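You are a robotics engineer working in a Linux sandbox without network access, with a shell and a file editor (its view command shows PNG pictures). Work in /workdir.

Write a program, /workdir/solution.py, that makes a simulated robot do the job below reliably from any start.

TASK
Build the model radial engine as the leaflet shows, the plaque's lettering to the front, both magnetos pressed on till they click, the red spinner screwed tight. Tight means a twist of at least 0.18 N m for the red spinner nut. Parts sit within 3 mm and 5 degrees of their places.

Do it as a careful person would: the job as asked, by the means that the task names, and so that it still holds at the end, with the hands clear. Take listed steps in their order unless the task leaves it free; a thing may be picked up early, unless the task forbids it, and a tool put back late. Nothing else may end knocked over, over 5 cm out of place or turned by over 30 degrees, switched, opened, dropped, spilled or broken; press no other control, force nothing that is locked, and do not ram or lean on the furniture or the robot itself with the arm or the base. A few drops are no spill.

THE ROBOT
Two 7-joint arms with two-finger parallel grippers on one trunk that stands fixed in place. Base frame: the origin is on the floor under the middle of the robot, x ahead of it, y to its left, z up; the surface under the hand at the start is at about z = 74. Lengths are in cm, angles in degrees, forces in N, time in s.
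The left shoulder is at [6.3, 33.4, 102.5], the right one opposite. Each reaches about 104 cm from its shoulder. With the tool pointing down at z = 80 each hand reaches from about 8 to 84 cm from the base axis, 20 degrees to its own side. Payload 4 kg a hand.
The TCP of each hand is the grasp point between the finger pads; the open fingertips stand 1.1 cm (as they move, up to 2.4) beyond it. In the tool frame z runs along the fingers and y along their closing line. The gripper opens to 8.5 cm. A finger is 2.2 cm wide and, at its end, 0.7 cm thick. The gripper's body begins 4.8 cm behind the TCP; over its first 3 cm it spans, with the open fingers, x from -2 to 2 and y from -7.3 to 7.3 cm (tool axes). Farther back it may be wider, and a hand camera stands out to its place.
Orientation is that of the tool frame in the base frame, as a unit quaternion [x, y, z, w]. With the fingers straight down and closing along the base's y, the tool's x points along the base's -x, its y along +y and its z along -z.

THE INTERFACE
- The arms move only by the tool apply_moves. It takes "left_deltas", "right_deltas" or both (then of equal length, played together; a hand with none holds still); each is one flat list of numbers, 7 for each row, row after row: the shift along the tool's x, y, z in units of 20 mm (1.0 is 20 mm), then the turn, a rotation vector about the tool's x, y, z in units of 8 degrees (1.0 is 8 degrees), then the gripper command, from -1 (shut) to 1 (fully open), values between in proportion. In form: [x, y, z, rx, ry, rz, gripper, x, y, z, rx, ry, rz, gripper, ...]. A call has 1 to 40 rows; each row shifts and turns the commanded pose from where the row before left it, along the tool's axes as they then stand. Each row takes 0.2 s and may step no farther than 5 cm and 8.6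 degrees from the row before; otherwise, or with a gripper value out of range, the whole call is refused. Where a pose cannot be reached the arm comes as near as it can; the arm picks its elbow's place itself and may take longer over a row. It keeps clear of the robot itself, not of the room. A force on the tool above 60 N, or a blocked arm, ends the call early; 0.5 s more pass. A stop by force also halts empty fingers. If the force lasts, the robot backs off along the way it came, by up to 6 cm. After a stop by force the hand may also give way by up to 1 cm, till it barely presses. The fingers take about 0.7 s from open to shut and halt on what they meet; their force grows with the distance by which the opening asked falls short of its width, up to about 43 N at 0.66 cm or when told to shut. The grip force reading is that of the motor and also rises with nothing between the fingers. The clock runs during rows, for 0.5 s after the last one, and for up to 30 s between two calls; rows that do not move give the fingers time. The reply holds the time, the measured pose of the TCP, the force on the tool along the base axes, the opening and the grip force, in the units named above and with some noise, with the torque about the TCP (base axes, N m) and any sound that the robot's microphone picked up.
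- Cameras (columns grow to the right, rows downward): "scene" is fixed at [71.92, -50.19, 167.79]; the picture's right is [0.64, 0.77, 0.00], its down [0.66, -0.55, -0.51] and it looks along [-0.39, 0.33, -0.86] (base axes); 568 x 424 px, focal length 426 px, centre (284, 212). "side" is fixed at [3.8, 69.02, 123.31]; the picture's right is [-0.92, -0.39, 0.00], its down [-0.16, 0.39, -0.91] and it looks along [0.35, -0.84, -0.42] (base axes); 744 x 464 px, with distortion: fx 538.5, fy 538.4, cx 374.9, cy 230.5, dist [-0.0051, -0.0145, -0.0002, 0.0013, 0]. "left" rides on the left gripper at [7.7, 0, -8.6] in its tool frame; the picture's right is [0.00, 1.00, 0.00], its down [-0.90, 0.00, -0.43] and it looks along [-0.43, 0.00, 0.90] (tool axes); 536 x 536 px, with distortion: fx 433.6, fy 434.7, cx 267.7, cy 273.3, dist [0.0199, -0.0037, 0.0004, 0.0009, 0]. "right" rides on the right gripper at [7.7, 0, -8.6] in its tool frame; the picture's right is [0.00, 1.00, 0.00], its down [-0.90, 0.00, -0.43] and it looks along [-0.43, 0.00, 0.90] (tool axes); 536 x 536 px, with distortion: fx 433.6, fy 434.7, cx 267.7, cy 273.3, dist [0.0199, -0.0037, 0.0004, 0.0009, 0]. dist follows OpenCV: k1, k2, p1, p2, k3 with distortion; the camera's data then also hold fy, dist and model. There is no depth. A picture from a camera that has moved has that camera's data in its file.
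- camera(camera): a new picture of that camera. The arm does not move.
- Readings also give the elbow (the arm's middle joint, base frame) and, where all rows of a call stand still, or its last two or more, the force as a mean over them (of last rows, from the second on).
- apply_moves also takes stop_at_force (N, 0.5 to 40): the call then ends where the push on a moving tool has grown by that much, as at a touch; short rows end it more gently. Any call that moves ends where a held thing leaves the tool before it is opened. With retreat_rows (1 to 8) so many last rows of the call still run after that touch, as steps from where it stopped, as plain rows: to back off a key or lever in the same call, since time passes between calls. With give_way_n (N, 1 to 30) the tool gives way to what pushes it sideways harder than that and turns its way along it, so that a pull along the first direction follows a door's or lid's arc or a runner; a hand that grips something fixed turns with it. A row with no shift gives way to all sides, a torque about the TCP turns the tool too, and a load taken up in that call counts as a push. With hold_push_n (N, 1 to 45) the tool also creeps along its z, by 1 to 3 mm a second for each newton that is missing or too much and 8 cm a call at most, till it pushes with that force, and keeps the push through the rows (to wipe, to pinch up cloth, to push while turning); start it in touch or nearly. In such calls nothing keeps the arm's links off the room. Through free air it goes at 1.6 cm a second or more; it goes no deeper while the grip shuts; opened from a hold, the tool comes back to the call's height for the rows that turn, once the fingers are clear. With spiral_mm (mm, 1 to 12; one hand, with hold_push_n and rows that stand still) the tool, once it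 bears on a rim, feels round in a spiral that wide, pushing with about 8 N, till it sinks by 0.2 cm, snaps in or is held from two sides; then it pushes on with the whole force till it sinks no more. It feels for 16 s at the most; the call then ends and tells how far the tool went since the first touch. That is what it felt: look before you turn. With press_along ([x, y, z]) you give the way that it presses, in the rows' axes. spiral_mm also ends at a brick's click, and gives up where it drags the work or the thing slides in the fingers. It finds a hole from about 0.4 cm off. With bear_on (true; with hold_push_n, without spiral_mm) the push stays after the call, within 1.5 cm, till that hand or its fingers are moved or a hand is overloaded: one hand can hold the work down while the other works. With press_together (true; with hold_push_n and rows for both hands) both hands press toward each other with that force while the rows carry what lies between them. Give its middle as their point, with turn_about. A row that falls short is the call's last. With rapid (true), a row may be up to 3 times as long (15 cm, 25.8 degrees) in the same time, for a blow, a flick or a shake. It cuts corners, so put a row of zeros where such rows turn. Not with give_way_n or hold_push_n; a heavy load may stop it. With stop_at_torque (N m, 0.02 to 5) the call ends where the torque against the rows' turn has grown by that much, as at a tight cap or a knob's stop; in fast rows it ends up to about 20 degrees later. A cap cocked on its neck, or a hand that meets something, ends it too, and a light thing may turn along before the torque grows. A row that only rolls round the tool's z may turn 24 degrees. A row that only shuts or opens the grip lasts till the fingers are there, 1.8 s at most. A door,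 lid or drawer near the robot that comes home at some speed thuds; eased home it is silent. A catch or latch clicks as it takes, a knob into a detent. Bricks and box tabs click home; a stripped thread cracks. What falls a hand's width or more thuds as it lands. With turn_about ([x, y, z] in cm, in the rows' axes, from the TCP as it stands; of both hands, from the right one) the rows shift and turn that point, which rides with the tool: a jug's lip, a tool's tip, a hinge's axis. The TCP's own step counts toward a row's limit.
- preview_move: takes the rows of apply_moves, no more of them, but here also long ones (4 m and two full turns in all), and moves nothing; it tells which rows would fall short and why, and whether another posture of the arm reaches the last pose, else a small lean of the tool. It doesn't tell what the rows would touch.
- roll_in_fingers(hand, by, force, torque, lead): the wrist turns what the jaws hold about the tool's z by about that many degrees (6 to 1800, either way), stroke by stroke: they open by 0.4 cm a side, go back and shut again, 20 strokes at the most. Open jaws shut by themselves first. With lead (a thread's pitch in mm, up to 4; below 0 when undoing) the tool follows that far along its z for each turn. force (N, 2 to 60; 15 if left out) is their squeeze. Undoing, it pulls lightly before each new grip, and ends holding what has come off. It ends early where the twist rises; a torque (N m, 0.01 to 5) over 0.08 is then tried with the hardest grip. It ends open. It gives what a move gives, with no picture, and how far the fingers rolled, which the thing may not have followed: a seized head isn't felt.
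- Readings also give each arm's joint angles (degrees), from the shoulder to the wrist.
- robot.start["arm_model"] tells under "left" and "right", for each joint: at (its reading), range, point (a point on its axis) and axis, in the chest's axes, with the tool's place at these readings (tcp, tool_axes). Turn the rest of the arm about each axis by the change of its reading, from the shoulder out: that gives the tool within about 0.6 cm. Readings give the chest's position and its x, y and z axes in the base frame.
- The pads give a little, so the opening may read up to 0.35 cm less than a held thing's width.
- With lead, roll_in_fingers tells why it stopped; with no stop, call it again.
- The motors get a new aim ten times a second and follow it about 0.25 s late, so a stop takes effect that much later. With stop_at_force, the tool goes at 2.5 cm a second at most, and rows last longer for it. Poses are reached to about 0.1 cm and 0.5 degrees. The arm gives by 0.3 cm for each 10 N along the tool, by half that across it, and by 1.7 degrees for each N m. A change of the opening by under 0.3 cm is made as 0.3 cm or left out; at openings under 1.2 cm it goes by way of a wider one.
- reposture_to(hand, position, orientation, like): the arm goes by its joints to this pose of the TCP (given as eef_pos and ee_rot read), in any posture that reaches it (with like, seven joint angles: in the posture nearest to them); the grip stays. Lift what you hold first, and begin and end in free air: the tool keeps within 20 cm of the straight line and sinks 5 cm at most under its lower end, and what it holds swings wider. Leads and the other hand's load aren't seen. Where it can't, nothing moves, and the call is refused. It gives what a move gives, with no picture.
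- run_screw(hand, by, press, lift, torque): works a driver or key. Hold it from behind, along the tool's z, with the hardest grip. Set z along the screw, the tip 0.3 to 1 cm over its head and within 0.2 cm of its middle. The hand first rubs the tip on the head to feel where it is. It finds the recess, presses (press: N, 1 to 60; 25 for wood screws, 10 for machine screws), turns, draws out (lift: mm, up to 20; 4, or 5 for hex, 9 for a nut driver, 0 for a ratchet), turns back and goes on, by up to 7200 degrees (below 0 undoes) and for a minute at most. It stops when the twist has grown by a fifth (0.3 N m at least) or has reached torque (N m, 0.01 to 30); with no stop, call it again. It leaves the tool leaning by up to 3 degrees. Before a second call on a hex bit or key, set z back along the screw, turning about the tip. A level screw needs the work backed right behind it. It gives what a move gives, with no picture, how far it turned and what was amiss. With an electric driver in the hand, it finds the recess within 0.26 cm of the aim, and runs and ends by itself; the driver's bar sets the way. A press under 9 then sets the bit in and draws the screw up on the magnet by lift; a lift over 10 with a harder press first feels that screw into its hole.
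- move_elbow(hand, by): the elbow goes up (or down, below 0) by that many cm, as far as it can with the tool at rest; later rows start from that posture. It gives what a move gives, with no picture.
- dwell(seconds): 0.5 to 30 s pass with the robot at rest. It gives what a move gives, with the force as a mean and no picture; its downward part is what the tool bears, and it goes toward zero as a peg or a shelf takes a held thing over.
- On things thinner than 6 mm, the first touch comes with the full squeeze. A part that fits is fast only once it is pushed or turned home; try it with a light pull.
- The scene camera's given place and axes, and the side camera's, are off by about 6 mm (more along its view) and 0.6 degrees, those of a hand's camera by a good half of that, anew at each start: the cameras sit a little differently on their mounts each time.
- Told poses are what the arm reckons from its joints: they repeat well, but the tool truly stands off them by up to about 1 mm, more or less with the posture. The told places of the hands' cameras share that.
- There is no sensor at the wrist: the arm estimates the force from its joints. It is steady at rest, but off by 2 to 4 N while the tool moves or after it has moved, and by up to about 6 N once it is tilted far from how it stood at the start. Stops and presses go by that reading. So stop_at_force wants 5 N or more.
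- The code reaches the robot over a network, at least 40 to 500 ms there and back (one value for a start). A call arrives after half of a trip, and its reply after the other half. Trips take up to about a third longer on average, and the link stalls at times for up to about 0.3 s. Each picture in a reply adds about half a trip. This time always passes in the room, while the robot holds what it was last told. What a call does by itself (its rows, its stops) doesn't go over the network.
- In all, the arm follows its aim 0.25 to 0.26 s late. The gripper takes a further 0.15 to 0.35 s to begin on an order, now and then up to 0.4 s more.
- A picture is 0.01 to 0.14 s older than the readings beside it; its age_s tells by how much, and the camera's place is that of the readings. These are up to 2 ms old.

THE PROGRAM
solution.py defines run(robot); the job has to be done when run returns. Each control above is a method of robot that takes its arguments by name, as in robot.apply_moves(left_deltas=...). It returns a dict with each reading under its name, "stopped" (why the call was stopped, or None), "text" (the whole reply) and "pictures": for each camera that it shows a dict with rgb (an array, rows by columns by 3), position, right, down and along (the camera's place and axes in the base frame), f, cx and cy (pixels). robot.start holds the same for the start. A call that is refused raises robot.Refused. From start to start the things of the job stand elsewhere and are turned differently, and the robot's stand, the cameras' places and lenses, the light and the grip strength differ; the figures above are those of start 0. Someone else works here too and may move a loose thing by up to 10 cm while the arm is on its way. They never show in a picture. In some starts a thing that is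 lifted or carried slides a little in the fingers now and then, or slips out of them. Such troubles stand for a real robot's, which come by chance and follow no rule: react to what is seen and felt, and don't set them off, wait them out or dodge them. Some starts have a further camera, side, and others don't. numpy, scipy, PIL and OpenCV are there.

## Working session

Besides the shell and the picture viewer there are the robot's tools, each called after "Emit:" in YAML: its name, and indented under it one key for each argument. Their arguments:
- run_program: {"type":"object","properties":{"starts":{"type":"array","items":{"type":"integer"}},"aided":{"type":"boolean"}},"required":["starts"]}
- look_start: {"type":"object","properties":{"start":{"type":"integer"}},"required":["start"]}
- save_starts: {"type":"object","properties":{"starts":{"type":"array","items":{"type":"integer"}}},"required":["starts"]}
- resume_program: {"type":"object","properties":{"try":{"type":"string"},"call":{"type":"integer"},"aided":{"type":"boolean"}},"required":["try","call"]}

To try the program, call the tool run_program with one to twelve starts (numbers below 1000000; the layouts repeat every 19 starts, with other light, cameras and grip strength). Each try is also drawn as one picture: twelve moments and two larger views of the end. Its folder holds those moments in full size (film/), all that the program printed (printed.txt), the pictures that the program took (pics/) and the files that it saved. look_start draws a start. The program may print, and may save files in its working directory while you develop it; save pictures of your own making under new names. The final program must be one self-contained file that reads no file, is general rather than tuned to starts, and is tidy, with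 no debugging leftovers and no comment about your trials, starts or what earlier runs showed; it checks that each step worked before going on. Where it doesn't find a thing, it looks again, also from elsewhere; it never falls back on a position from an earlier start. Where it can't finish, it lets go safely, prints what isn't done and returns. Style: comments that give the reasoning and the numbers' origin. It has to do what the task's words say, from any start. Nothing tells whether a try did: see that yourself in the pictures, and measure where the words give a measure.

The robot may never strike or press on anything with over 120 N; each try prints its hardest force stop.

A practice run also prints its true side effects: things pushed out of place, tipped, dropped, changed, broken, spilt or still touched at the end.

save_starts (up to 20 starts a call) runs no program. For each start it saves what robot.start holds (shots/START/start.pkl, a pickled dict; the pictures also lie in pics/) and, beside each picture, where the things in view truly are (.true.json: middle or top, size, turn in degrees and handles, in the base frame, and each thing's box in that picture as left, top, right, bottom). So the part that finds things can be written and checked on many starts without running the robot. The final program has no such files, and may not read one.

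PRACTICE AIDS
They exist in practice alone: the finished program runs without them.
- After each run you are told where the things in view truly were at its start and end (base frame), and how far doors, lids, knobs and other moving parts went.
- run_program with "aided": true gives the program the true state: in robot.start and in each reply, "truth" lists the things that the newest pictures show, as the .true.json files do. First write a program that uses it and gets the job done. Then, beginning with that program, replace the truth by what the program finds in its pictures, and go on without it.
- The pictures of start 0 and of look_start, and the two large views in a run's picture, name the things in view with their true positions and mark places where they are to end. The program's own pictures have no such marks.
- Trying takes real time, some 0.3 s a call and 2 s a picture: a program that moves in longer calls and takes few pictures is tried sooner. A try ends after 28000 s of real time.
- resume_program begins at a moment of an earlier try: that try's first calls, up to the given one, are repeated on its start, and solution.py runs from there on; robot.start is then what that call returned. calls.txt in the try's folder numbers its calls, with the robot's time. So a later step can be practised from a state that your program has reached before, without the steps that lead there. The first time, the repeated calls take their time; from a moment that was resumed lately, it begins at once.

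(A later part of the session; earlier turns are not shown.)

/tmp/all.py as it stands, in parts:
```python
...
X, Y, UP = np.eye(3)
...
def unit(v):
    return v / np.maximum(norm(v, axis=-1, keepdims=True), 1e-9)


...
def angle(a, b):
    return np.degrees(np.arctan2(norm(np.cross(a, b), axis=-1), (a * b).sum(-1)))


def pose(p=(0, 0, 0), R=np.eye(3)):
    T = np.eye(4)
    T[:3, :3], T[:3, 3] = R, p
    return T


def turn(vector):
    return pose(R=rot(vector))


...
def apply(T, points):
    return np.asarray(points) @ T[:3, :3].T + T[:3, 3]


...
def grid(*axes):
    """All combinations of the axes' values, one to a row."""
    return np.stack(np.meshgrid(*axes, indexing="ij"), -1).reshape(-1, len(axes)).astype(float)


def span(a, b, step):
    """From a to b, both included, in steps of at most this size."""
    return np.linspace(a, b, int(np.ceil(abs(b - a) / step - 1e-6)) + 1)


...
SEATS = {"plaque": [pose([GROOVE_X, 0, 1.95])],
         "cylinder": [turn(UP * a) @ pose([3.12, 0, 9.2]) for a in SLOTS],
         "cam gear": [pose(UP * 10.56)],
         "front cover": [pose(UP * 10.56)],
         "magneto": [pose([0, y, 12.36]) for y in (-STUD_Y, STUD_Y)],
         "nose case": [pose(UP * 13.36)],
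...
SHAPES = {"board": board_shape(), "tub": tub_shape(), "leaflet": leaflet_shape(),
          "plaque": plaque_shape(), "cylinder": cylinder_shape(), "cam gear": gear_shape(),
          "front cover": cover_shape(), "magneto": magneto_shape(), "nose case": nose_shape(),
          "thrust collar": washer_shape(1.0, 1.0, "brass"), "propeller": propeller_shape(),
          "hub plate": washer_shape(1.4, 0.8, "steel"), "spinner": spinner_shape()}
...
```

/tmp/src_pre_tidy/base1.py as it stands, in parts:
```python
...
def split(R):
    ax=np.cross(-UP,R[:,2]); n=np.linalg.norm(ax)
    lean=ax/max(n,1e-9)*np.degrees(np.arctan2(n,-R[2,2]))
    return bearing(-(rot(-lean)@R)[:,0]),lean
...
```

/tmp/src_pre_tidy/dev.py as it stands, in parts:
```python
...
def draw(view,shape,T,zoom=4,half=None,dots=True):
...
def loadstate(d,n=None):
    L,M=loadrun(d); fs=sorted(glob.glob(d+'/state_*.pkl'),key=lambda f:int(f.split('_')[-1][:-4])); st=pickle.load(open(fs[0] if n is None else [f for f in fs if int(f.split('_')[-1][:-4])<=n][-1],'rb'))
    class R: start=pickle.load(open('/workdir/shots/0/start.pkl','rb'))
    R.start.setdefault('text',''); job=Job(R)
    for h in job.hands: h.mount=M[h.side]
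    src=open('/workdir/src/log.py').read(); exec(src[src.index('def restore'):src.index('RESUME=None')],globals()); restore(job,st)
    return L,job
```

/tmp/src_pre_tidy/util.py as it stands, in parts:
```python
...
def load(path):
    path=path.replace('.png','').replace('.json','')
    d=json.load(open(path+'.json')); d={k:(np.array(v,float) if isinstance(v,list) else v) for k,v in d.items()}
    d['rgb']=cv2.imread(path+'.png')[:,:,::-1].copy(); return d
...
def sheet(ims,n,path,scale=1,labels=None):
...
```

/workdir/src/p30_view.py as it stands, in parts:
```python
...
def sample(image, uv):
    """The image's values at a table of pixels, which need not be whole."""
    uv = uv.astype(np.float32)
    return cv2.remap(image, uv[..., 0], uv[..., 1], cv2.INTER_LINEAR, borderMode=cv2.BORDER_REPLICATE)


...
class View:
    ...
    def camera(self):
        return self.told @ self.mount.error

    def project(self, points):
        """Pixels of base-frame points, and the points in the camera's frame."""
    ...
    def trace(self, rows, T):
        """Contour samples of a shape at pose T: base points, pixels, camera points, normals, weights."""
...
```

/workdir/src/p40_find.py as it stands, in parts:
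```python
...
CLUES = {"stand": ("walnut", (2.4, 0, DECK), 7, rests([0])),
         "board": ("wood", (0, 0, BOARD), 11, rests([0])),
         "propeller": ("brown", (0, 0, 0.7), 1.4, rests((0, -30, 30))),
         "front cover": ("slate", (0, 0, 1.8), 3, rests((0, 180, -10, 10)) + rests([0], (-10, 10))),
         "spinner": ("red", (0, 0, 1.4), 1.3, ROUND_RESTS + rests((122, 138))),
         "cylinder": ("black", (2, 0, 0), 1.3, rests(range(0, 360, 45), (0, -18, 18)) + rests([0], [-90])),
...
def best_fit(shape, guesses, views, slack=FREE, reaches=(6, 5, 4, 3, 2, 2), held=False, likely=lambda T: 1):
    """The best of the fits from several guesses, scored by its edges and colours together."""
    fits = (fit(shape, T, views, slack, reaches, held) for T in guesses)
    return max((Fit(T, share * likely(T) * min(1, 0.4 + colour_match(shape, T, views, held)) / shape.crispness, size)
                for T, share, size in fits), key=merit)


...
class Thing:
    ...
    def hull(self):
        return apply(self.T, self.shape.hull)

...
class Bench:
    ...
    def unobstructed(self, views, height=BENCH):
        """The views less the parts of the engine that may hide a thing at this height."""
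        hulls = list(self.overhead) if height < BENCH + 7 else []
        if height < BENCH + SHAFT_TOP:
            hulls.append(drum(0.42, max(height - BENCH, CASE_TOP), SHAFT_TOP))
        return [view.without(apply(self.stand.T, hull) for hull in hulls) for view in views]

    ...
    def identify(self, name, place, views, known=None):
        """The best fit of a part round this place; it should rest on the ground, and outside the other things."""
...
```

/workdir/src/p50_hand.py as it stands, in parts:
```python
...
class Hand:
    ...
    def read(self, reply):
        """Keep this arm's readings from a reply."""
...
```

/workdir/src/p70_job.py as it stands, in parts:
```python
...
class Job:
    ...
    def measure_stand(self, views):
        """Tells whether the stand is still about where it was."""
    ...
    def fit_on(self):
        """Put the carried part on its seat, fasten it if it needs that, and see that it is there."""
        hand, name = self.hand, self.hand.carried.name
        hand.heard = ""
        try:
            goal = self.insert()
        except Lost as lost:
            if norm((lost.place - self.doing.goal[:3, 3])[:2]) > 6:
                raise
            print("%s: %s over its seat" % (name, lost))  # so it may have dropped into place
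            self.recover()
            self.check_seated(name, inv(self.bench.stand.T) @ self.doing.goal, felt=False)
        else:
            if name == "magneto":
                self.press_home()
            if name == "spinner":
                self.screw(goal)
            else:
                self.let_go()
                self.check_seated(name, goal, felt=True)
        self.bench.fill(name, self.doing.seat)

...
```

```bash
cd /workdir; cat > /tmp/a1.py <<'E'
exec(open('/workdir/src/dev.py').read())
L,job=loadstate('/workdir/runs/025_start1918',400)
b=job.bench
T=[t for t in b.loose if t.name=='plaque'][0].T
ims=[]
for l in L:
    if 352<=l['n']<=360: ims.append(draw(l['view'],SHAPES['plaque'],T,400,dots=False))
for l in L[-3:]:
    ims.append(draw(l['view'],SHAPES['plaque'],b.stand.T@SEATS['plaque'][0],400,dots=False))
L,job=loadstate('/workdir/runs/025_start1914',400)
T=pose([61.4,32.1,75])
for l in L:
    if 94<=l['n']<=101: ims.append(draw(l['view'],SHAPES['plaque'],T,400,half=70,dots=False))
sheet([cv2.resize(i,(400,400)) for i in ims],4,'/workdir/v/a.png')
E
OMP_NUM_THREADS=1 python3 /tmp/a1.py
```

```text
(no output)
```

View /workdir/v/a.png

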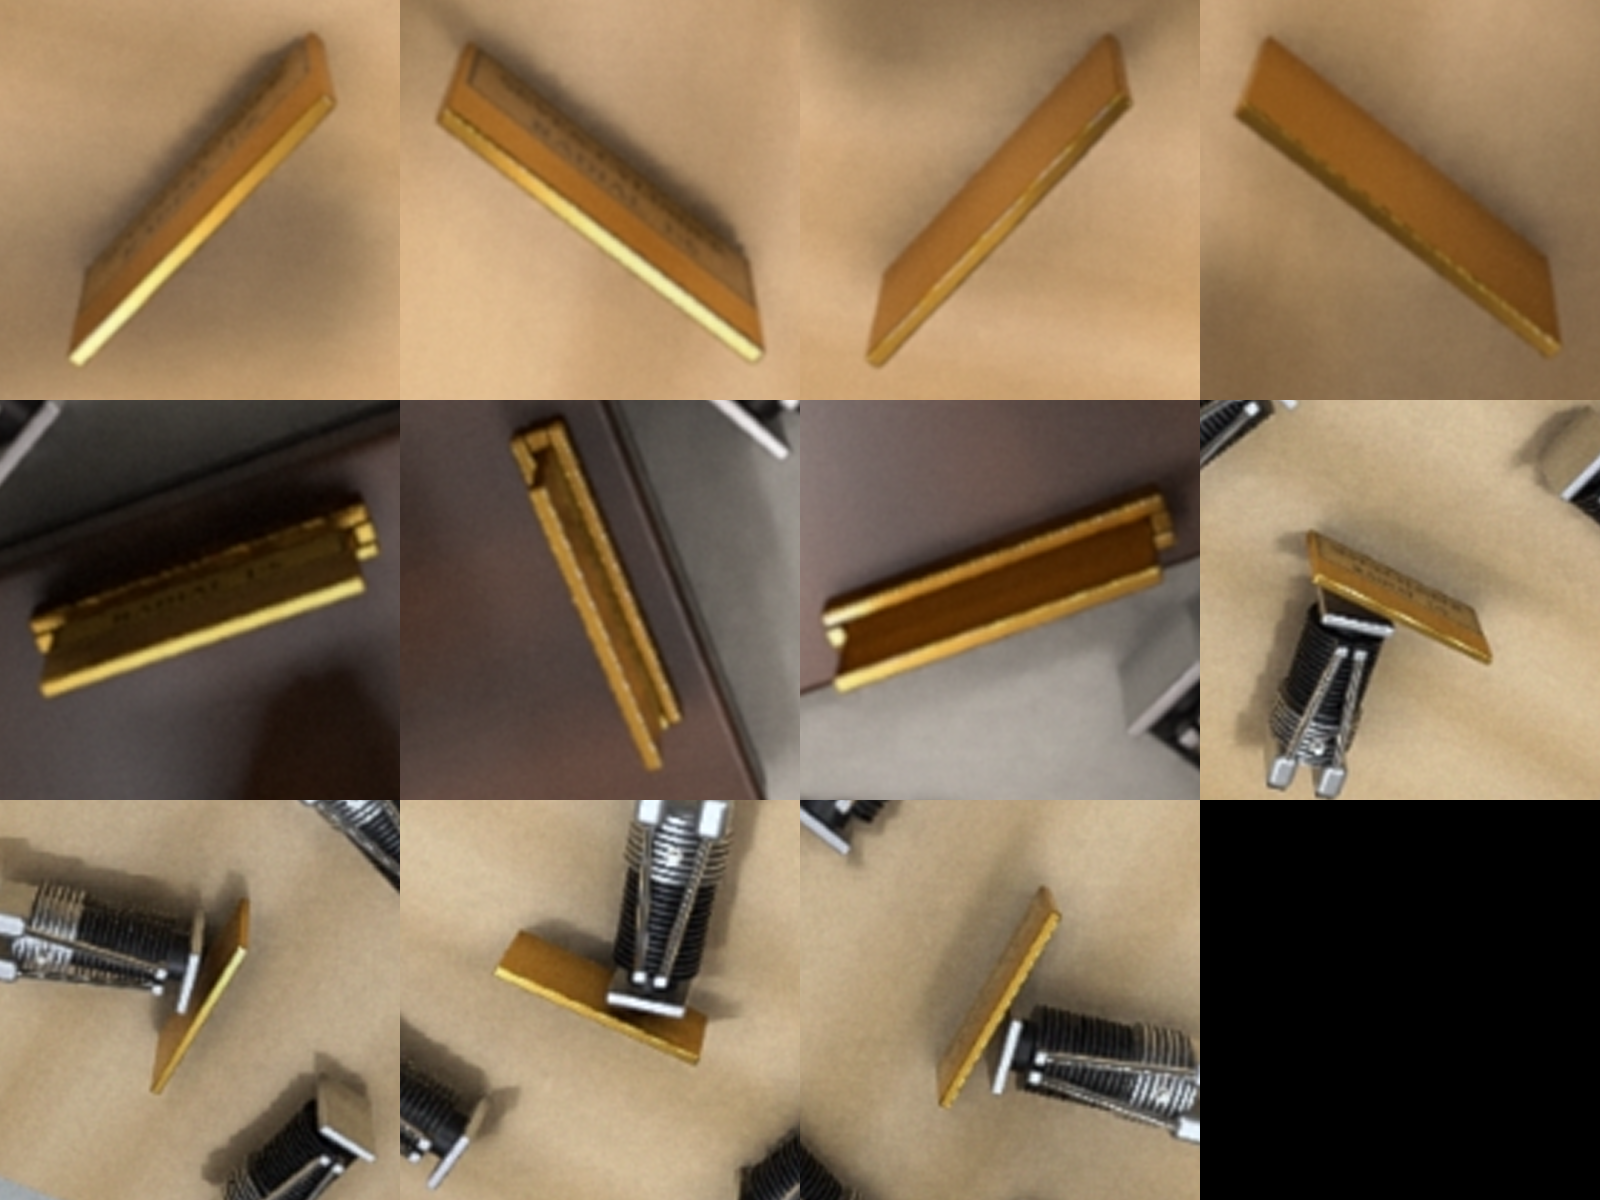

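```bash
cd /workdir; cat src/p60_plan.py
```

```text
# ---------------------------------------------------------------------------
# Choosing a grip that suits both where a part lies and where it is to go.
# Costs only rank the choices that are possible; 1 is about the worth of a
# deep grip over one with the very fingertips.
# ---------------------------------------------------------------------------

# Where the pads may pinch each part: middle, closing axis, width, and a cost for the less good ones.
PINCHES = {
    "plaque": [((0, 0, 1.7), Y, 5.6, 0), ((0, 0, 2.0), X, 0.3, 1.2)],
    "cylinder": [((1.97, 0, 0), Y, 2.28, 0), ((2.1, 0, 0), Y, 2.28, 0), ((4.1, 0, 0), Y, 2.54, 1.2),  # fins, fins, head
                 ((3, 0, 0.3), X, 6.0, 0.5), ((2.3, 0, 0.15), UP, 2.58, 1.5)],
    "cam gear": [((0, 0, 0.42), X, 3.8, 0)],
    "front cover": [((0, 0, 1.15), flat(a), 7.2, 0) for a in range(0, 180, 15)],
    "magneto": [((0, 0, 1.2), X, 1.8, 0)],
    "nose case": [((0, 0, 0.5), X, 3.04, 0)],
    "thrust collar": [((0, 0, 0.55), X, 2.0, 0), ((0.4, 0, 0.5), UP, 1.0, 1.5)],
    "propeller": [((0, 0, 0.8), flat(a), 2.84, abs(a) / 40) for a in (0, -20, 20)],
    "hub plate": [((0, 0, 0.44), X, 2.8, 0), ((0.6, 0, 0.4), UP, 0.8, 1.5)],
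    "spinner": [((0, 0, 0.5), X, 2.8, 0)]}
# With the hand pitched by 27 degrees its camera looks straight down on the part and on its seat.
PITCHED = ("cylinder", "cam gear", "front cover")

# spin: which of its like turns the thing is taken to have; held: its pose in the tool's frame; aside: the step
# that takes it out from under the engine; seat: in the stand's frame, or None where it is only set down.
Plan = collections.namedtuple("Plan", "cost hand thing spin held width aside goal seat")


def opening(width):
    """The gap that leaves 0.4 cm on each side of a part."""
    return max(width + 0.8, 1.3)  # under 1.2 cm the fingers would go by way of a wider opening


def spins(name):
    """The turns about its own axis that leave a part as it was."""
    count = 24 if name in ROUND else 2 if name in ("front cover", "propeller") else 1
    return np.array([turn(UP * 360 * k / count) for k in range(count)])


@functools.lru_cache(None)
def grips(name):
    """All ways to hold a part: its poses in the tool's frame, their widths and their costs."""
    found = []
    for (middle, axis, width, cost), flip in itertools.product(PINCHES[name], (1, -1)[:1 + (len(spins(name)) == 1)]):
        down = Y if axis is UP else -UP
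        pinch = pose(middle, np.c_[np.cross(flip * axis, down), flip * axis, down])
        pads = grid(span(-1.22, 1.22, 0.5), [-width / 2, width / 2], fingertip(width) - span(0, 3.8, 0.2))
        for pitch in range(-180, 180, 6):
            pitched = pinch @ turn(Y * pitch)
            unhandy = min(((pitch - 27 * (name in PITCHED)) / 45) ** 2, 0.6)
            if name == "cylinder" and axis is Y:  # the camera should see the flange, and not from behind the shaft
                unhandy += 1.3 if pinch[0, 0] > 0.5 else 0.9 * (pitch < 10)
            # A pitched pad may hold the part near its low corner; depth is how far the tips reach past the middle.
            holds = list(itertools.product((0, -0.7, 0.7), (0, 0.12, 0.24, 0.37, 0.5, 0.65, 0.8)))
            if name == "plaque" and axis is Y:  # the very corners are all that it offers when it lies flat
                holds += [(-1.06, 0.04), (1.06, 0.04)]
            for aside, depth in holds:
                held = inv(pitched @ pose([aside, 0, depth - fingertip(width)]))
                # On the edge of a wider place a pad would have only one point of contact.
                if SHAPES[name].distance_at(held, pads).min() > -0.02:
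                    found.append((held, width, cost + unhandy + 0.6 * abs(aside) + 0.8 / (depth + 0.45)))
    return tuple(np.array(column) for column in zip(*found))


def quick_cost(hand, tools, widths, floor=BENCH):
    """The part of a pose's cost that needs no look at the things around it. One row of tools for each width."""
    tips = tools[..., :3, 3] + tools[..., :3, 2] * fingertip(widths)[:, None, None]
    sag = 1.1 * np.abs(tools[..., 2, 0]) + (widths[:, None] / 2 + 0.7) * np.abs(tools[..., 2, 1])
    lean = angle(tools[..., :3, 2], -UP)
    possible = (lean < 67) & (np.abs(tools[..., 2, 1]) < 0.62) & (tips[..., 2] - sag > floor)
    for point in (tips, hand.arm(tools)[0]):
        possible &= norm(point[..., :2] - PARK[:2] * [1, -hand.sign], axis=-1) > 23  # room for the other, parked hand
    cost = np.full(lean.shape, np.inf)
    across = np.maximum(-hand.sign * tips[..., 1] - 3, 0)  # each hand keeps to its own side where it can
    awkward = (lean / 55) ** 4 + 3 * tools[..., 2, 1] ** 2 + 0.08 * across
    cost[possible] = hand.strain(tools[possible]) + awkward[possible]
    return cost


def crowding(bench, tool, width, thing, held, asides):
    """The cost of how near the hand comes to other things at a pose and on its way up, and that way's step aside."""
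    hand = apply(tool, hand_points(width, opening(width)))
    margin = np.r_[np.zeros(len(hand) - len(BODY)), np.full(len(BODY), 0.35)]

    def room(points):
        ground = np.min([points[:, 2] - BENCH, *(board.distance(points) for board in bench.boards)], axis=0)
        return np.minimum(bench.room(points, thing), ground + 0.1)  # the fingertips may graze the ground
    if (room(hand) - margin).min() < 0.1 or thing.shape.distance_at(held, BODY).min() < 0.3:
        return np.inf, None
    least = min((room(hand + UP * height) - margin).min() for height in (0.6, 1.8, 3))
    risk = max(bench.beyond(hand)[2].max() - 12, 0)  # a wall stands some way to the right of the boards
    load = np.r_[hand, apply(tool @ held, thing.shape.hull)]
    away = unit((tool - bench.stand.T)[:3, 3] * [1, 1, 0])
    for aside in asides if least > 0.1 else ():
        way = [UP * 3 + away * aside * f for f in (0.5, 1)] + [UP * height + away * aside for height in (7, 11, 15, 19)]
        if all(bench.stand.distance((load if len(asides) > 1 else hand) + shift).min() > 0.3 for shift in way):
            return 1.5 * max(0, 1 - least / 0.7) ** 2 + 0.3 * risk + 0.1 * aside, away * aside
    return np.inf, None


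def way_in(bench, thing, tool, width):
    """A low way toward the middle of the boards: a part is not raised high beside the bench's edge."""
    load = np.r_[apply(tool, hand_points(width, opening(width))), thing.hull, apply(thing.T, thing.shape.edges[:, :3])]
    middles = np.array([board.middle for board in bench.boards])
    inward = (np.clip(thing.middle, middles.min(0), middles.max(0)) - thing.middle) * [1, 1, 0]
    if norm(inward) <= 4:
        return None
    heights = (1.4, 3, 5) if thing.middle[0] <= bench.front + 6 else (3, 5)  # over a board, a flat part, any part
    limit = max(np.max(bench.beyond(load)), 0)
    for share, height, veer in itertools.product((1, 0.7, 0.4), heights, (0, 25, -25, 50, -50)):
        shift = rot(UP * veer) @ inward * share
        way = [UP * height + shift * f for f in span(0, 1, 1 / norm(shift))[1:]]
        way += [UP * z + shift for z in span(height, 20, 2)]
        if shift[0] * inward[0] >= 0 and np.max(bench.beyond(load + shift)) <= limit and all(
                bench.room(load + step, thing).min() > 0.6 for step in way):
            return [UP * height, UP * height + shift]
    return None


def plan_move(bench, hand, thing, goals, straight=False):
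    """The cheapest way for a hand to take a thing to one of the goals (pose, cost, seat), or None.

    Costs start as lower bounds; the dearer check for room is made only on the choice that is cheapest so far.
    """
    helds, widths, costs = grips(thing.name)
    turns = spins(thing.name)
    places = thing.T @ turns, np.array([goal[0] for goal in goals])
    tools = places[0] @ inv(helds)[:, None]
    taking = quick_cost(hand, tools, widths, thing.hull[:, 2].min()) + costs[:, None]
    # A try counts against all grips that point and close within 25 degrees of it, and two rule them out.
    failures = sum(np.abs((tools * tool)[..., :3, 1:3].sum(-2)).min(-1) > 0.9 for tool in thing.tried)
    taking += np.where(failures > 1, np.inf, 0.8 * failures)
    usable = np.isfinite(taking).any(1)
    if straight:  # the part's axis on the tool's, so that the wrist can turn it
        usable &= (helds[:, 2, 2] < -0.999) & (np.abs(helds[:, 0, 3]) < 0.01)
    helds, widths = helds[usable], widths[usable]
    if not (usable.any() and goals):
        return None
    tables = taking[usable], quick_cost(hand, places[1] @ inv(helds)[:, None], widths) + [goal[1] for goal in goals]
    totals, checked = tables[0].min(1) + tables[1].min(1), {}
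    while np.isfinite(totals.min()) and len(checked) < 6000:
        g = totals.argmin()
        choice = [(end, g, tables[end][g].argmin()) for end in (0, 1)]  # taking it, and leaving it
        unchecked = [key for key in choice if key not in checked]
        if not unchecked:
            spin, (goal, _, seat) = turns[choice[0][2]], goals[choice[1][2]]
            return Plan(totals[g], hand, thing, spin, helds[g], widths[g], checked[choice[0]], goal, seat)
        end, _, k = unchecked[0]
        tool, asides = places[end][k] @ inv(helds[g]), (0,) if end else (0, 4, 8)
        cost, checked[end, g, k] = crowding(bench, tool, widths[g], thing, helds[g], asides)
        tables[end][g, k] += cost
        totals[g] = tables[0][g].min() + tables[1][g].min()
    return None


def cheapest(plans):
    return min(filter(None, plans), key=lambda plan: plan.cost, default=None)


def seat_goals(bench, name):
    """The goals at which a part is on one of its empty seats."""
    return [(bench.stand.T @ seat @ spin, 0, seat) for seat in bench.seats[name] for spin in spins(name)]


def plan_fitting(bench, hands, thing):
    """Straight from where it lies to its seat."""
    goals = seat_goals(bench, thing.name)
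    return cheapest(plan_move(bench, hand, thing, goals, straight=thing.name == "spinner") for hand in hands)


def free_spots(bench, hands, thing):
    """A few level places on or between the boards with room around them, and their costs."""
    places = grid(np.arange(bench.front + 8, 80, 1.5), np.arange(-50, 50, 1.5), [0])
    places = places[np.max(bench.beyond(places), axis=0) < -4]
    places[:, 2] = bench.ground(places)
    radius = min(thing.shape.radius, 4)
    rim = places[:, None] + flat(np.arange(0, 360, 30.0)) * (radius + 0.7)
    room = np.min([bench.room(rim + UP * height, thing).min(1) for height in (0.6, 8.5)], axis=0)
    far = np.max([norm((places - hand.shoulder)[:, :2], axis=1) for hand in hands], axis=0)
    near = np.min([norm((places - hand.shoulder)[:, :2], axis=1) for hand in hands], axis=0)
    # From 36 to 58 cm off its shoulder, a hand can take a part from any side.
    cost = 0.4 * np.maximum(4 - room, 0) + 0.08 * np.maximum(far - 58, 0) + 0.08 * np.maximum(36 - near, 0)
    uneven = np.ptp(bench.ground(rim), axis=1) > 0
    cost[uneven | (room < 0.5) | (bench.room(places + UP * 0.6, thing) < radius * 0.7)] = np.inf
    spots = []
    while len(spots) < 4 and np.isfinite(cost.min()):
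        spots.append((places[cost.argmin()], cost.min()))
        cost[norm(places - spots[-1][0], axis=1) < 9] = np.inf
    return spots


def spot_goals(bench, thing, spots, ways):
    """The goals at which the thing rests on one of the spots in one of these ways."""
    goals = []
    for (spot, cost), way, yaw in itertools.product(spots, ways, range(0, 360, 30)):
        T = pose(spot, rot(UP * yaw) @ way) @ pose(-thing.shape.middle)
        T = shifted(T, -UP * bench.height(thing.shape, T))
        if bench.room(apply(T, thing.shape.hull), thing).min() > 1:
            goals.append((T, cost, None))
    return goals


def plan_setting_down(bench, hands, thing, out_of_the_way=None):
    """To a free spot, and as nearly upright as one grip allows, so that a second grip can do better."""
    spots = [spot for spot in free_spots(bench, hands, thing)
             if out_of_the_way is None or norm(spot[0] - out_of_the_way.middle) > 10]
    # Let go at up to 28 degrees, a part drops onto its foot. One that lies on its back goes by way of its side.
    stages = [(0,), (-14, 14), (-28, 28), (-90, 90)] if thing.tilt > 45 else [(0,)]
    for ways in [rests(rolls) for rolls in stages] + [[thing.T[:3, :3]]]:
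        goals = spot_goals(bench, thing, spots, ways)
        for _ in range(4):
            plan = cheapest(plan_move(bench, hand, thing, goals) for hand in hands)
            if not plan:
                break
            after = Thing(thing.name, plan.goal)
            if out_of_the_way or after.tilt > 5 or plan_fitting(bench.but(thing), hands, after):
                return plan
            goals = [goal for goal in goals if norm(goal[0] - plan.goal) > 4]
    return None


def redirect(bench, plan, goals):
    """The plan with the cheapest of these goals that suits the grip it has, or None."""
    tools = np.array([goal[0] for goal in goals]).reshape(-1, 4, 4) @ inv(plan.held)
    costs = quick_cost(plan.hand, tools[None], np.array([plan.width]))[0] + [goal[1] for goal in goals]
    for k in np.argsort(costs)[:np.isfinite(costs).sum()]:
        if np.isfinite(crowding(bench, tools[k], plan.width, plan.thing, plan.held, (0,))[0]):
            return plan._replace(goal=goals[k][0], seat=goals[k][2])
    return None
```

```bash
cd /workdir; cat > /tmp/a2.py <<'E'
exec(open('/workdir/src/dev.py').read())
def prof(T,views):
    face = apply(T, grid([0.15], span(-2, 2, 0.04), np.arange(0.3,2.55,0.1))).reshape(101, -1, 3)
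    def facing(view): return unit(view.camera[:3, 3] - T[:3, 3]) @ T[:3, 0]
    out=[]
    for view in sorted(views,key=facing,reverse=True):
        if facing(view)<0.2: continue
        grey = sample(view.tone, view.project(face)[0]).mean(-1)
        out.append((facing(view),grey))
    return out
res=[]
for d in sorted(glob.glob('/workdir/runs/02[0125]_*')+glob.glob('/workdir/runs/01[89]_*')):
    try: L,job=loadstate(d)
    except Exception as e: continue
    tr=open(d+'/trace.txt').read().split('\n')
    ns=sorted({int(l.split()[0]) for l in tr if 'lettering' in l})
    for n in ns:
        L,job=loadstate(d,n); b=job.bench
        views=[l['view'] for l in L if l['n']<=n][-4:] if 0 else [l['view'] for l in [l for l in L if l['n']<=n][-4:]]
        th=[t for t in b.loose if t.name=='plaque'][0]
        views=b.unobstructed(views,th.hull[:,2].max())
        f=b.identify('plaque',apply(th.T,CLUES['plaque'][1]),views,th)
        res.append((d.split('/')[-1],n,'loose',f.T,[prof(W,views) for W in (f.T,f.T@turn(UP*180))]))
    ns=sorted({int(l.split()[0]) for l in tr if ' check_seated ' in l and 'pic' not in l})
    if ns:
        n=ns[0]; L,job=loadstate(d,n); b=job.bench
        ls=[l for l in L if l['n']<=n][-3:]
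        views=[l['view'] for l in ls]; b.stand.T=np.array(ls[-1]['stand']); job.measure_stand(views)
        T=b.stand.T@SEATS['plaque'][0]
        T=best_fit(SHAPES['plaque'],[T],views,(0.05, 0.05, 0.05, 0.3, 0.3, 0.3), (3, 2, 2)).T
        res.append((d.split('/')[-1],n,'seat',T,[prof(W,views) for W in (T,T@turn(UP*180))]))
    pickle.dump(res,open('/tmp/letter.pkl','wb'))
print(len(res))
E
time OMP_NUM_THREADS=1 timeout 560 python3 /tmp/a2.py
```

```text
84
real	1m7.173s
user	1m5.875s
sys	0m0.780s
```

```bash
cd /workdir; cat > /tmp/a3.py <<'E'
exec(open('/workdir/src/dev.py').read())
res=pickle.load(open('/tmp/letter.pkl','rb'))
Z=np.arange(0.3,2.55,0.1)
def band(g,a,b):
    r=g/ndimage.uniform_filter1d(g+1,15,axis=0); return np.std(r[:,(Z>a-.01)&(Z<b+.01)])
ims=[]
for d,n,k,T,faces in res:
    s=[band(f[0][1],1,2.2) if f else .022 for f in faces]; i=int(np.argmax(s)); f=faces[i]
    tilt=angle(T[:3,2],UP)
    if not f: print(d[:3],d[9:],n,k,'tilt %d'%tilt,np.round(s,3),'hidden'); continue
    g=f[0][1]
    print(d[:3],d[9:],n,k,'t%d'%tilt,i,'f%.2f'%f[0][0],' '.join('%d'%(x*1000) for x in s),'|',' '.join('%d'%(1000*band(g,*ab)) for ab in ((.5,.8),(1.1,1.6),(1.9,2.2))))
    im=np.clip(g.T[::-1]/g.mean()*128,0,255).astype(np.uint8); im=cv2.resize(im,(200,110)); im=np.dstack([im]*3); cv2.putText(im,'%s %d %s'%(d[9:],n,k),(2,105),0,.4,(255,255,0),1); ims.append(im)
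sheet(ims,8,'/workdir/v/a.png')
E
OMP_NUM_THREADS=1 timeout 560 python3 /tmp/a3.py | column -c 180
```

```text
bash: column: command not found
Exception ignored on flushing sys.stdout:
BrokenPipeError: [Errno 32] Broken pipe
```

View /workdir/v/a.png

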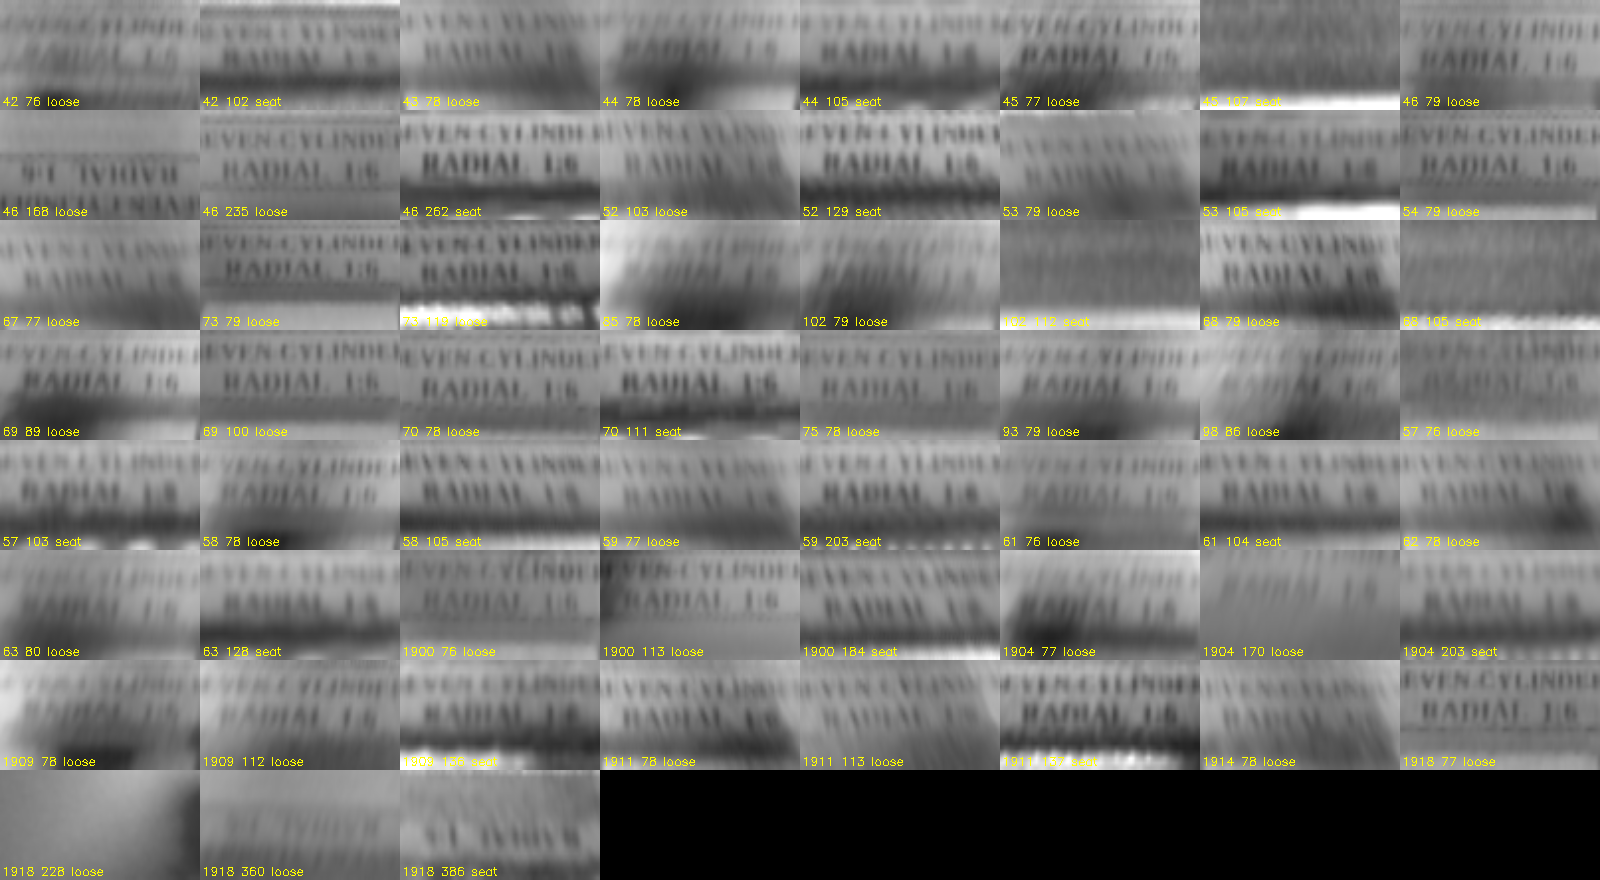

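```bash
cd /workdir; OMP_NUM_THREADS=1 timeout 560 python3 /tmp/a3.py | paste - - | expand -t 70
```

```text
018 42 76 loose t1 0 f0.36 46 12 | 36 47 56                           018 42 102 seat t0 0 f0.37 54 47 | 28 59 47
018 43 78 loose t0 1 f0.34 10 51 | 35 57 57                           018 43 103 seat tilt 0 [0.022 0.017] hidden
018 44 78 loose t1 1 f0.38 6 45 | 47 51 41                            018 44 105 seat t0 0 f0.42 59 13 | 29 73 54
018 45 77 loose t0 0 f0.36 76 18 | 43 86 79                           018 45 107 seat t0 1 f0.41 22 30 | 27 27 29
018 46 79 loose t1 0 f0.33 66 8 | 30 74 65                            018 46 132 loose tilt 87 [0.008 0.022] hidden
018 46 143 loose tilt 90 [0.022 0.004] hidden                         018 46 168 loose t0 0 f0.40 58 5 | 89 82 9
018 46 200 loose tilt 89 [0.022 0.009] hidden                         018 46 211 loose tilt 88 [0.022 0.008] hidden
018 46 235 loose t0 1 f0.42 6 66 | 10 73 68                           018 46 262 seat t0 0 f0.42 102 22 | 24 122 102
019 52 103 loose t1 0 f0.27 63 12 | 41 70 68                          019 52 129 seat t0 0 f0.34 98 22 | 46 102 118
019 53 79 loose t1 0 f0.31 42 8 | 30 46 27                            019 53 105 seat t0 0 f0.41 66 22 | 34 81 61
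019 54 79 loose t0 1 f0.40 7 77 | 18 86 89                            019 54 105 seat tilt 0 [0.022 0.01 ] hidden
020 67 77 loose t0 1 f0.33 9 48 | 25 53 47                            020 67 110 seat tilt 0 [0.022 0.021] hidden
020 73 79 loose t4 1 f0.47 9 69 | 31 74 82                            020 73 119 loose t4 0 f0.34 91 11 | 131 95 111
020 73 105 seat tilt 0 [0.022 0.012] hidden                           020 85 78 loose t1 1 f0.34 9 41 | 35 48 39
020 85 104 seat tilt 0 [0.022 0.014] hidden                           021 102 79 loose t1 1 f0.34 15 48 | 44 57 41
021 102 112 seat t0 1 f0.40 22 22 | 15 21 22                          021 68 79 loose t0 0 f0.31 89 16 | 53 102 95
021 68 105 seat t0 1 f0.39 22 24 | 46 23 26                           021 69 89 loose t2 0 f0.37 68 6 | 40 79 70
021 69 100 loose t0 0 f0.41 75 7 | 18 81 91                           021 69 125 seat tilt 0 [0.022 0.009] hidden
021 70 78 loose t0 0 f0.40 79 13 | 21 86 88                           021 70 111 seat t0 0 f0.41 88 22 | 37 107 83
021 75 78 loose t0 0 f0.40 61 9 | 15 64 71                            021 75 104 seat tilt 0 [0.022 0.015] hidden
021 93 79 loose t1 0 f0.31 63 4 | 28 71 70                            021 93 105 seat tilt 0 [0.022 0.01 ] hidden
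021 98 86 loose t0 0 f0.29 51 11 | 37 57 52                           021 98 112 seat tilt 0 [0.022 0.018] hidden
022 57 76 loose t0 0 f0.39 42 17 | 20 43 51                           022 57 103 seat t0 0 f0.40 66 22 | 36 78 61
022 58 78 loose t1 1 f0.33 6 58 | 37 63 67                            022 58 105 seat t0 0 f0.32 80 16 | 34 87 94
022 59 77 loose t0 1 f0.31 7 51 | 30 58 54                            022 59 203 seat t0 0 f0.41 77 18 | 32 92 78
022 61 76 loose t1 0 f0.36 43 6 | 26 46 51                            022 61 104 seat t0 0 f0.36 65 15 | 28 75 70
022 62 78 loose t0 0 f0.34 56 10 | 34 64 58                           022 62 105 seat tilt 0 [0.022 0.018] hidden
022 63 80 loose t0 0 f0.34 40 6 | 29 48 36                            022 63 128 seat t0 0 f0.41 53 17 | 22 64 50
025 1900 76 loose t0 0 f0.38 53 6 | 19 53 68                          025 1900 113 loose t0 0 f0.39 64 5 | 7 64 80
025 1900 184 seat t0 0 f0.29 71 15 | 43 81 73                         025 1904 77 loose t0 1 f0.35 7 55 | 55 70 38
025 1904 112 loose tilt 90 [0.001 0.022] hidden                       025 1904 136 loose tilt 87 [0.022 0.006] hidden
025 1904 146 loose tilt 86 [0.022 0.005] hidden                       025 1904 170 loose t4 0 f0.27 27 8 | 6 20 27
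025 1904 203 seat t0 0 f0.41 50 22 | 33 61 44                         025 1909 78 loose t2 0 f0.35 44 11 | 53 49 43
025 1909 112 loose t0 1 f0.33 11 55 | 27 62 59                        025 1909 136 seat t0 0 f0.41 67 17 | 74 79 65
025 1911 78 loose t1 1 f0.33 16 73 | 45 85 73                         025 1911 113 loose t1 1 f0.29 15 57 | 26 60 66
025 1911 137 seat t0 0 f0.41 100 29 | 89 110 110                      025 1914 78 loose t0 0 f0.29 51 13 | 53 57 52
025 1918 77 loose t0 0 f0.40 81 12 | 20 86 98                         025 1918 110 loose tilt 88 [0.022 0.015] hidden
025 1918 126 loose tilt 89 [0.01  0.022] hidden                       025 1918 136 loose tilt 90 [0.022 0.006] hidden
025 1918 158 loose tilt 91 [0.007 0.022] hidden                       025 1918 182 loose tilt 87 [0.022 0.008] hidden
025 1918 203 loose tilt 88 [0.022 0.008] hidden                       025 1918 228 loose t90 0 f0.93 24 22 | 20 25 24
025 1918 250 loose tilt 88 [0.022 0.004] hidden                       025 1918 334 loose tilt 89 [0.003 0.022] hidden
025 1918 360 loose t0 1 f0.32 7 20 | 29 28 6                          025 1918 386 seat t0 0 f0.38 51 12 | 37 65 21
```

```bash
cd /workdir; cat > /tmp/a4.py <<'E'
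exec(open('/workdir/src/dev.py').read())
res=pickle.load(open('/tmp/letter.pkl','rb'))
Z=np.arange(0.3,2.55,0.1)
for mode in range(5):
  for tb in ((1.9,2.2),(1.9,2.3),(1.8,2.3),(2.0,2.4)):
    def band(g,a,b):
        if mode==1: g=ndimage.gaussian_filter(g,1)
        if mode==3: g=ndimage.gaussian_filter(g,(1.5,1))
        if mode==4: g=ndimage.uniform_filter(g,(3,3))
        r=(g/ndimage.uniform_filter1d(g+1,15,axis=0))[:,(Z>a-.01)&(Z<b+.01)]
        if mode==2: r=r.mean(1)
        return np.std(r)
    up,dn,front,back=[],[],[],[]
    for d,n,k,T,faces in res:
        tilt=angle(T[:3,2],UP)
        s=[band(f[0][1],1.1,1.6) if f else None for f in faces]
        if tilt>45: back+=[x for x in s if x]; continue
        i=0 if k=='seat' else int(np.argmax(s))
        if s[1-i]: back.append(s[1-i])
        if not s[i]: continue
        front.append(s[i]); t=band(faces[i][0][1],*tb)
        (dn if (d[9:],n) in (('46',168),('1918',360),('1918',386)) else up).append((t/s[i],t))
    up=np.array(up); dn=np.array(dn)
    print(mode,tb,'front',np.sort(front)[:4],'back',np.sort(back)[-4:],'ratio',np.sort(up[:,0])[:3].round(2),dn[:,0].round(2),'top',np.sort(up[:,1])[:3],dn[:,1])
E
OMP_NUM_THREADS=1 timeout 560 python3 /tmp/a4.py
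```

```text
0 (1.9, 2.2) front [0.021 0.028 0.044 0.046] back [0.025 0.028 0.029 0.045] ratio [0.54 0.59 0.72] [0.11 0.22 0.32] top [0.027 0.028 0.036] [0.009 0.006 0.021]
0 (1.9, 2.3) front [0.021 0.028 0.044 0.046] back [0.025 0.028 0.029 0.045] ratio [0.5  0.55 0.66] [0.11 0.22 0.32] top [0.026 0.026 0.033] [0.009 0.006 0.021]
0 (1.8, 2.3) front [0.021 0.028 0.044 0.046] back [0.025 0.028 0.029 0.045] ratio [0.49 0.63 0.63] [0.11 0.22 0.32] top [0.031 0.033 0.033] [0.009 0.006 0.021]
0 (2.0, 2.4) front [0.021 0.028 0.044 0.046] back [0.025 0.028 0.029 0.045] ratio [0.42 0.44 0.53] [0.12 0.21 0.33] top [0.02  0.024 0.028] [0.01  0.006 0.022]
1 (1.9, 2.2) front [0.017 0.021 0.027 0.031] back [0.019 0.019 0.024 0.035] ratio [0.45 0.56 0.63] [0.14 0.21 0.32] top [0.018 0.021 0.023] [0.007 0.004 0.015]
1 (1.9, 2.3) front [0.017 0.021 0.027 0.031] back [0.019 0.019 0.024 0.035] ratio [0.42 0.53 0.58] [0.14 0.2  0.33] top [0.017 0.02  0.021] [0.007 0.004 0.015]
1 (1.8, 2.3) front [0.017 0.021 0.027 0.031] back [0.019 0.019 0.024 0.035] ratio [0.42 0.58 0.58] [0.14 0.21 0.33] top [0.021 0.021 0.023] [0.007 0.004 0.015]
1 (2.0, 2.4) front [0.017 0.021 0.027 0.031] back [0.019 0.019 0.024 0.035] ratio [0.36 0.47 0.5 ] [0.14 0.2  0.36] top [0.015 0.018 0.018] [0.007 0.004 0.017]
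2 (1.9, 2.2) front [0.015 0.024 0.033 0.035] back [0.017 0.018 0.025 0.035] ratio [0.55 0.55 0.73] [0.13 0.2  0.36] top [0.019 0.022 0.032] [0.008 0.005 0.017]
2 (1.9, 2.3) front [0.015 0.024 0.033 0.035] back [0.017 0.018 0.025 0.035] ratio [0.44 0.45 0.62] [0.12 0.18 0.33] top [0.016 0.02  0.026] [0.008 0.004 0.016]
2 (1.8, 2.3) front [0.015 0.024 0.033 0.035] back [0.017 0.018 0.025 0.035] ratio [0.43 0.59 0.61] [0.12 0.17 0.32] top [0.021 0.023 0.025] [0.007 0.004 0.015]
2 (2.0, 2.4) front [0.015 0.024 0.033 0.035] back [0.017 0.018 0.025 0.035] ratio [0.32 0.35 0.42] [0.12 0.18 0.35] top [0.012 0.017 0.019] [0.007 0.004 0.017]
3 (1.9, 2.2) front [0.014 0.017 0.022 0.025] back [0.016 0.016 0.023 0.03 ] ratio [0.4  0.52 0.57] [0.16 0.22 0.32] top [0.014 0.017 0.018] [0.006 0.004 0.013]
3 (1.9, 2.3) front [0.014 0.017 0.022 0.025] back [0.016 0.016 0.023 0.03 ] ratio [0.37 0.5  0.53] [0.16 0.21 0.33] top [0.014 0.016 0.016] [0.006 0.004 0.013]
3 (1.8, 2.3) front [0.014 0.017 0.022 0.025] back [0.016 0.016 0.023 0.03 ] ratio [0.37 0.52 0.52] [0.16 0.23 0.33] top [0.016 0.017 0.018] [0.006 0.004 0.013]
3 (2.0, 2.4) front [0.014 0.017 0.022 0.025] back [0.016 0.016 0.023 0.03 ] ratio [0.33 0.47 0.47] [0.16 0.21 0.37] top [0.013 0.014 0.014] [0.006 0.004 0.014]
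4 (1.9, 2.2) front [0.017 0.022 0.03  0.034] back [0.021 0.021 0.024 0.037] ratio [0.47 0.57 0.65] [0.13 0.2  0.32] top [0.02  0.022 0.026] [0.007 0.005 0.016]
4 (1.9, 2.3) front [0.017 0.022 0.03  0.034] back [0.021 0.021 0.024 0.037] ratio [0.44 0.54 0.6 ] [0.13 0.2  0.32] top [0.019 0.021 0.024] [0.007 0.005 0.017]
4 (1.8, 2.3) front [0.017 0.022 0.03  0.034] back [0.021 0.021 0.024 0.037] ratio [0.43 0.59 0.59] [0.13 0.21 0.33] top [0.023 0.023 0.025] [0.007 0.005 0.017]
4 (2.0, 2.4) front [0.017 0.022 0.03  0.034] back [0.021 0.021 0.024 0.037] ratio [0.38 0.46 0.51] [0.13 0.2  0.36] top [0.016 0.019 0.02 ] [0.007 0.004 0.018]
```

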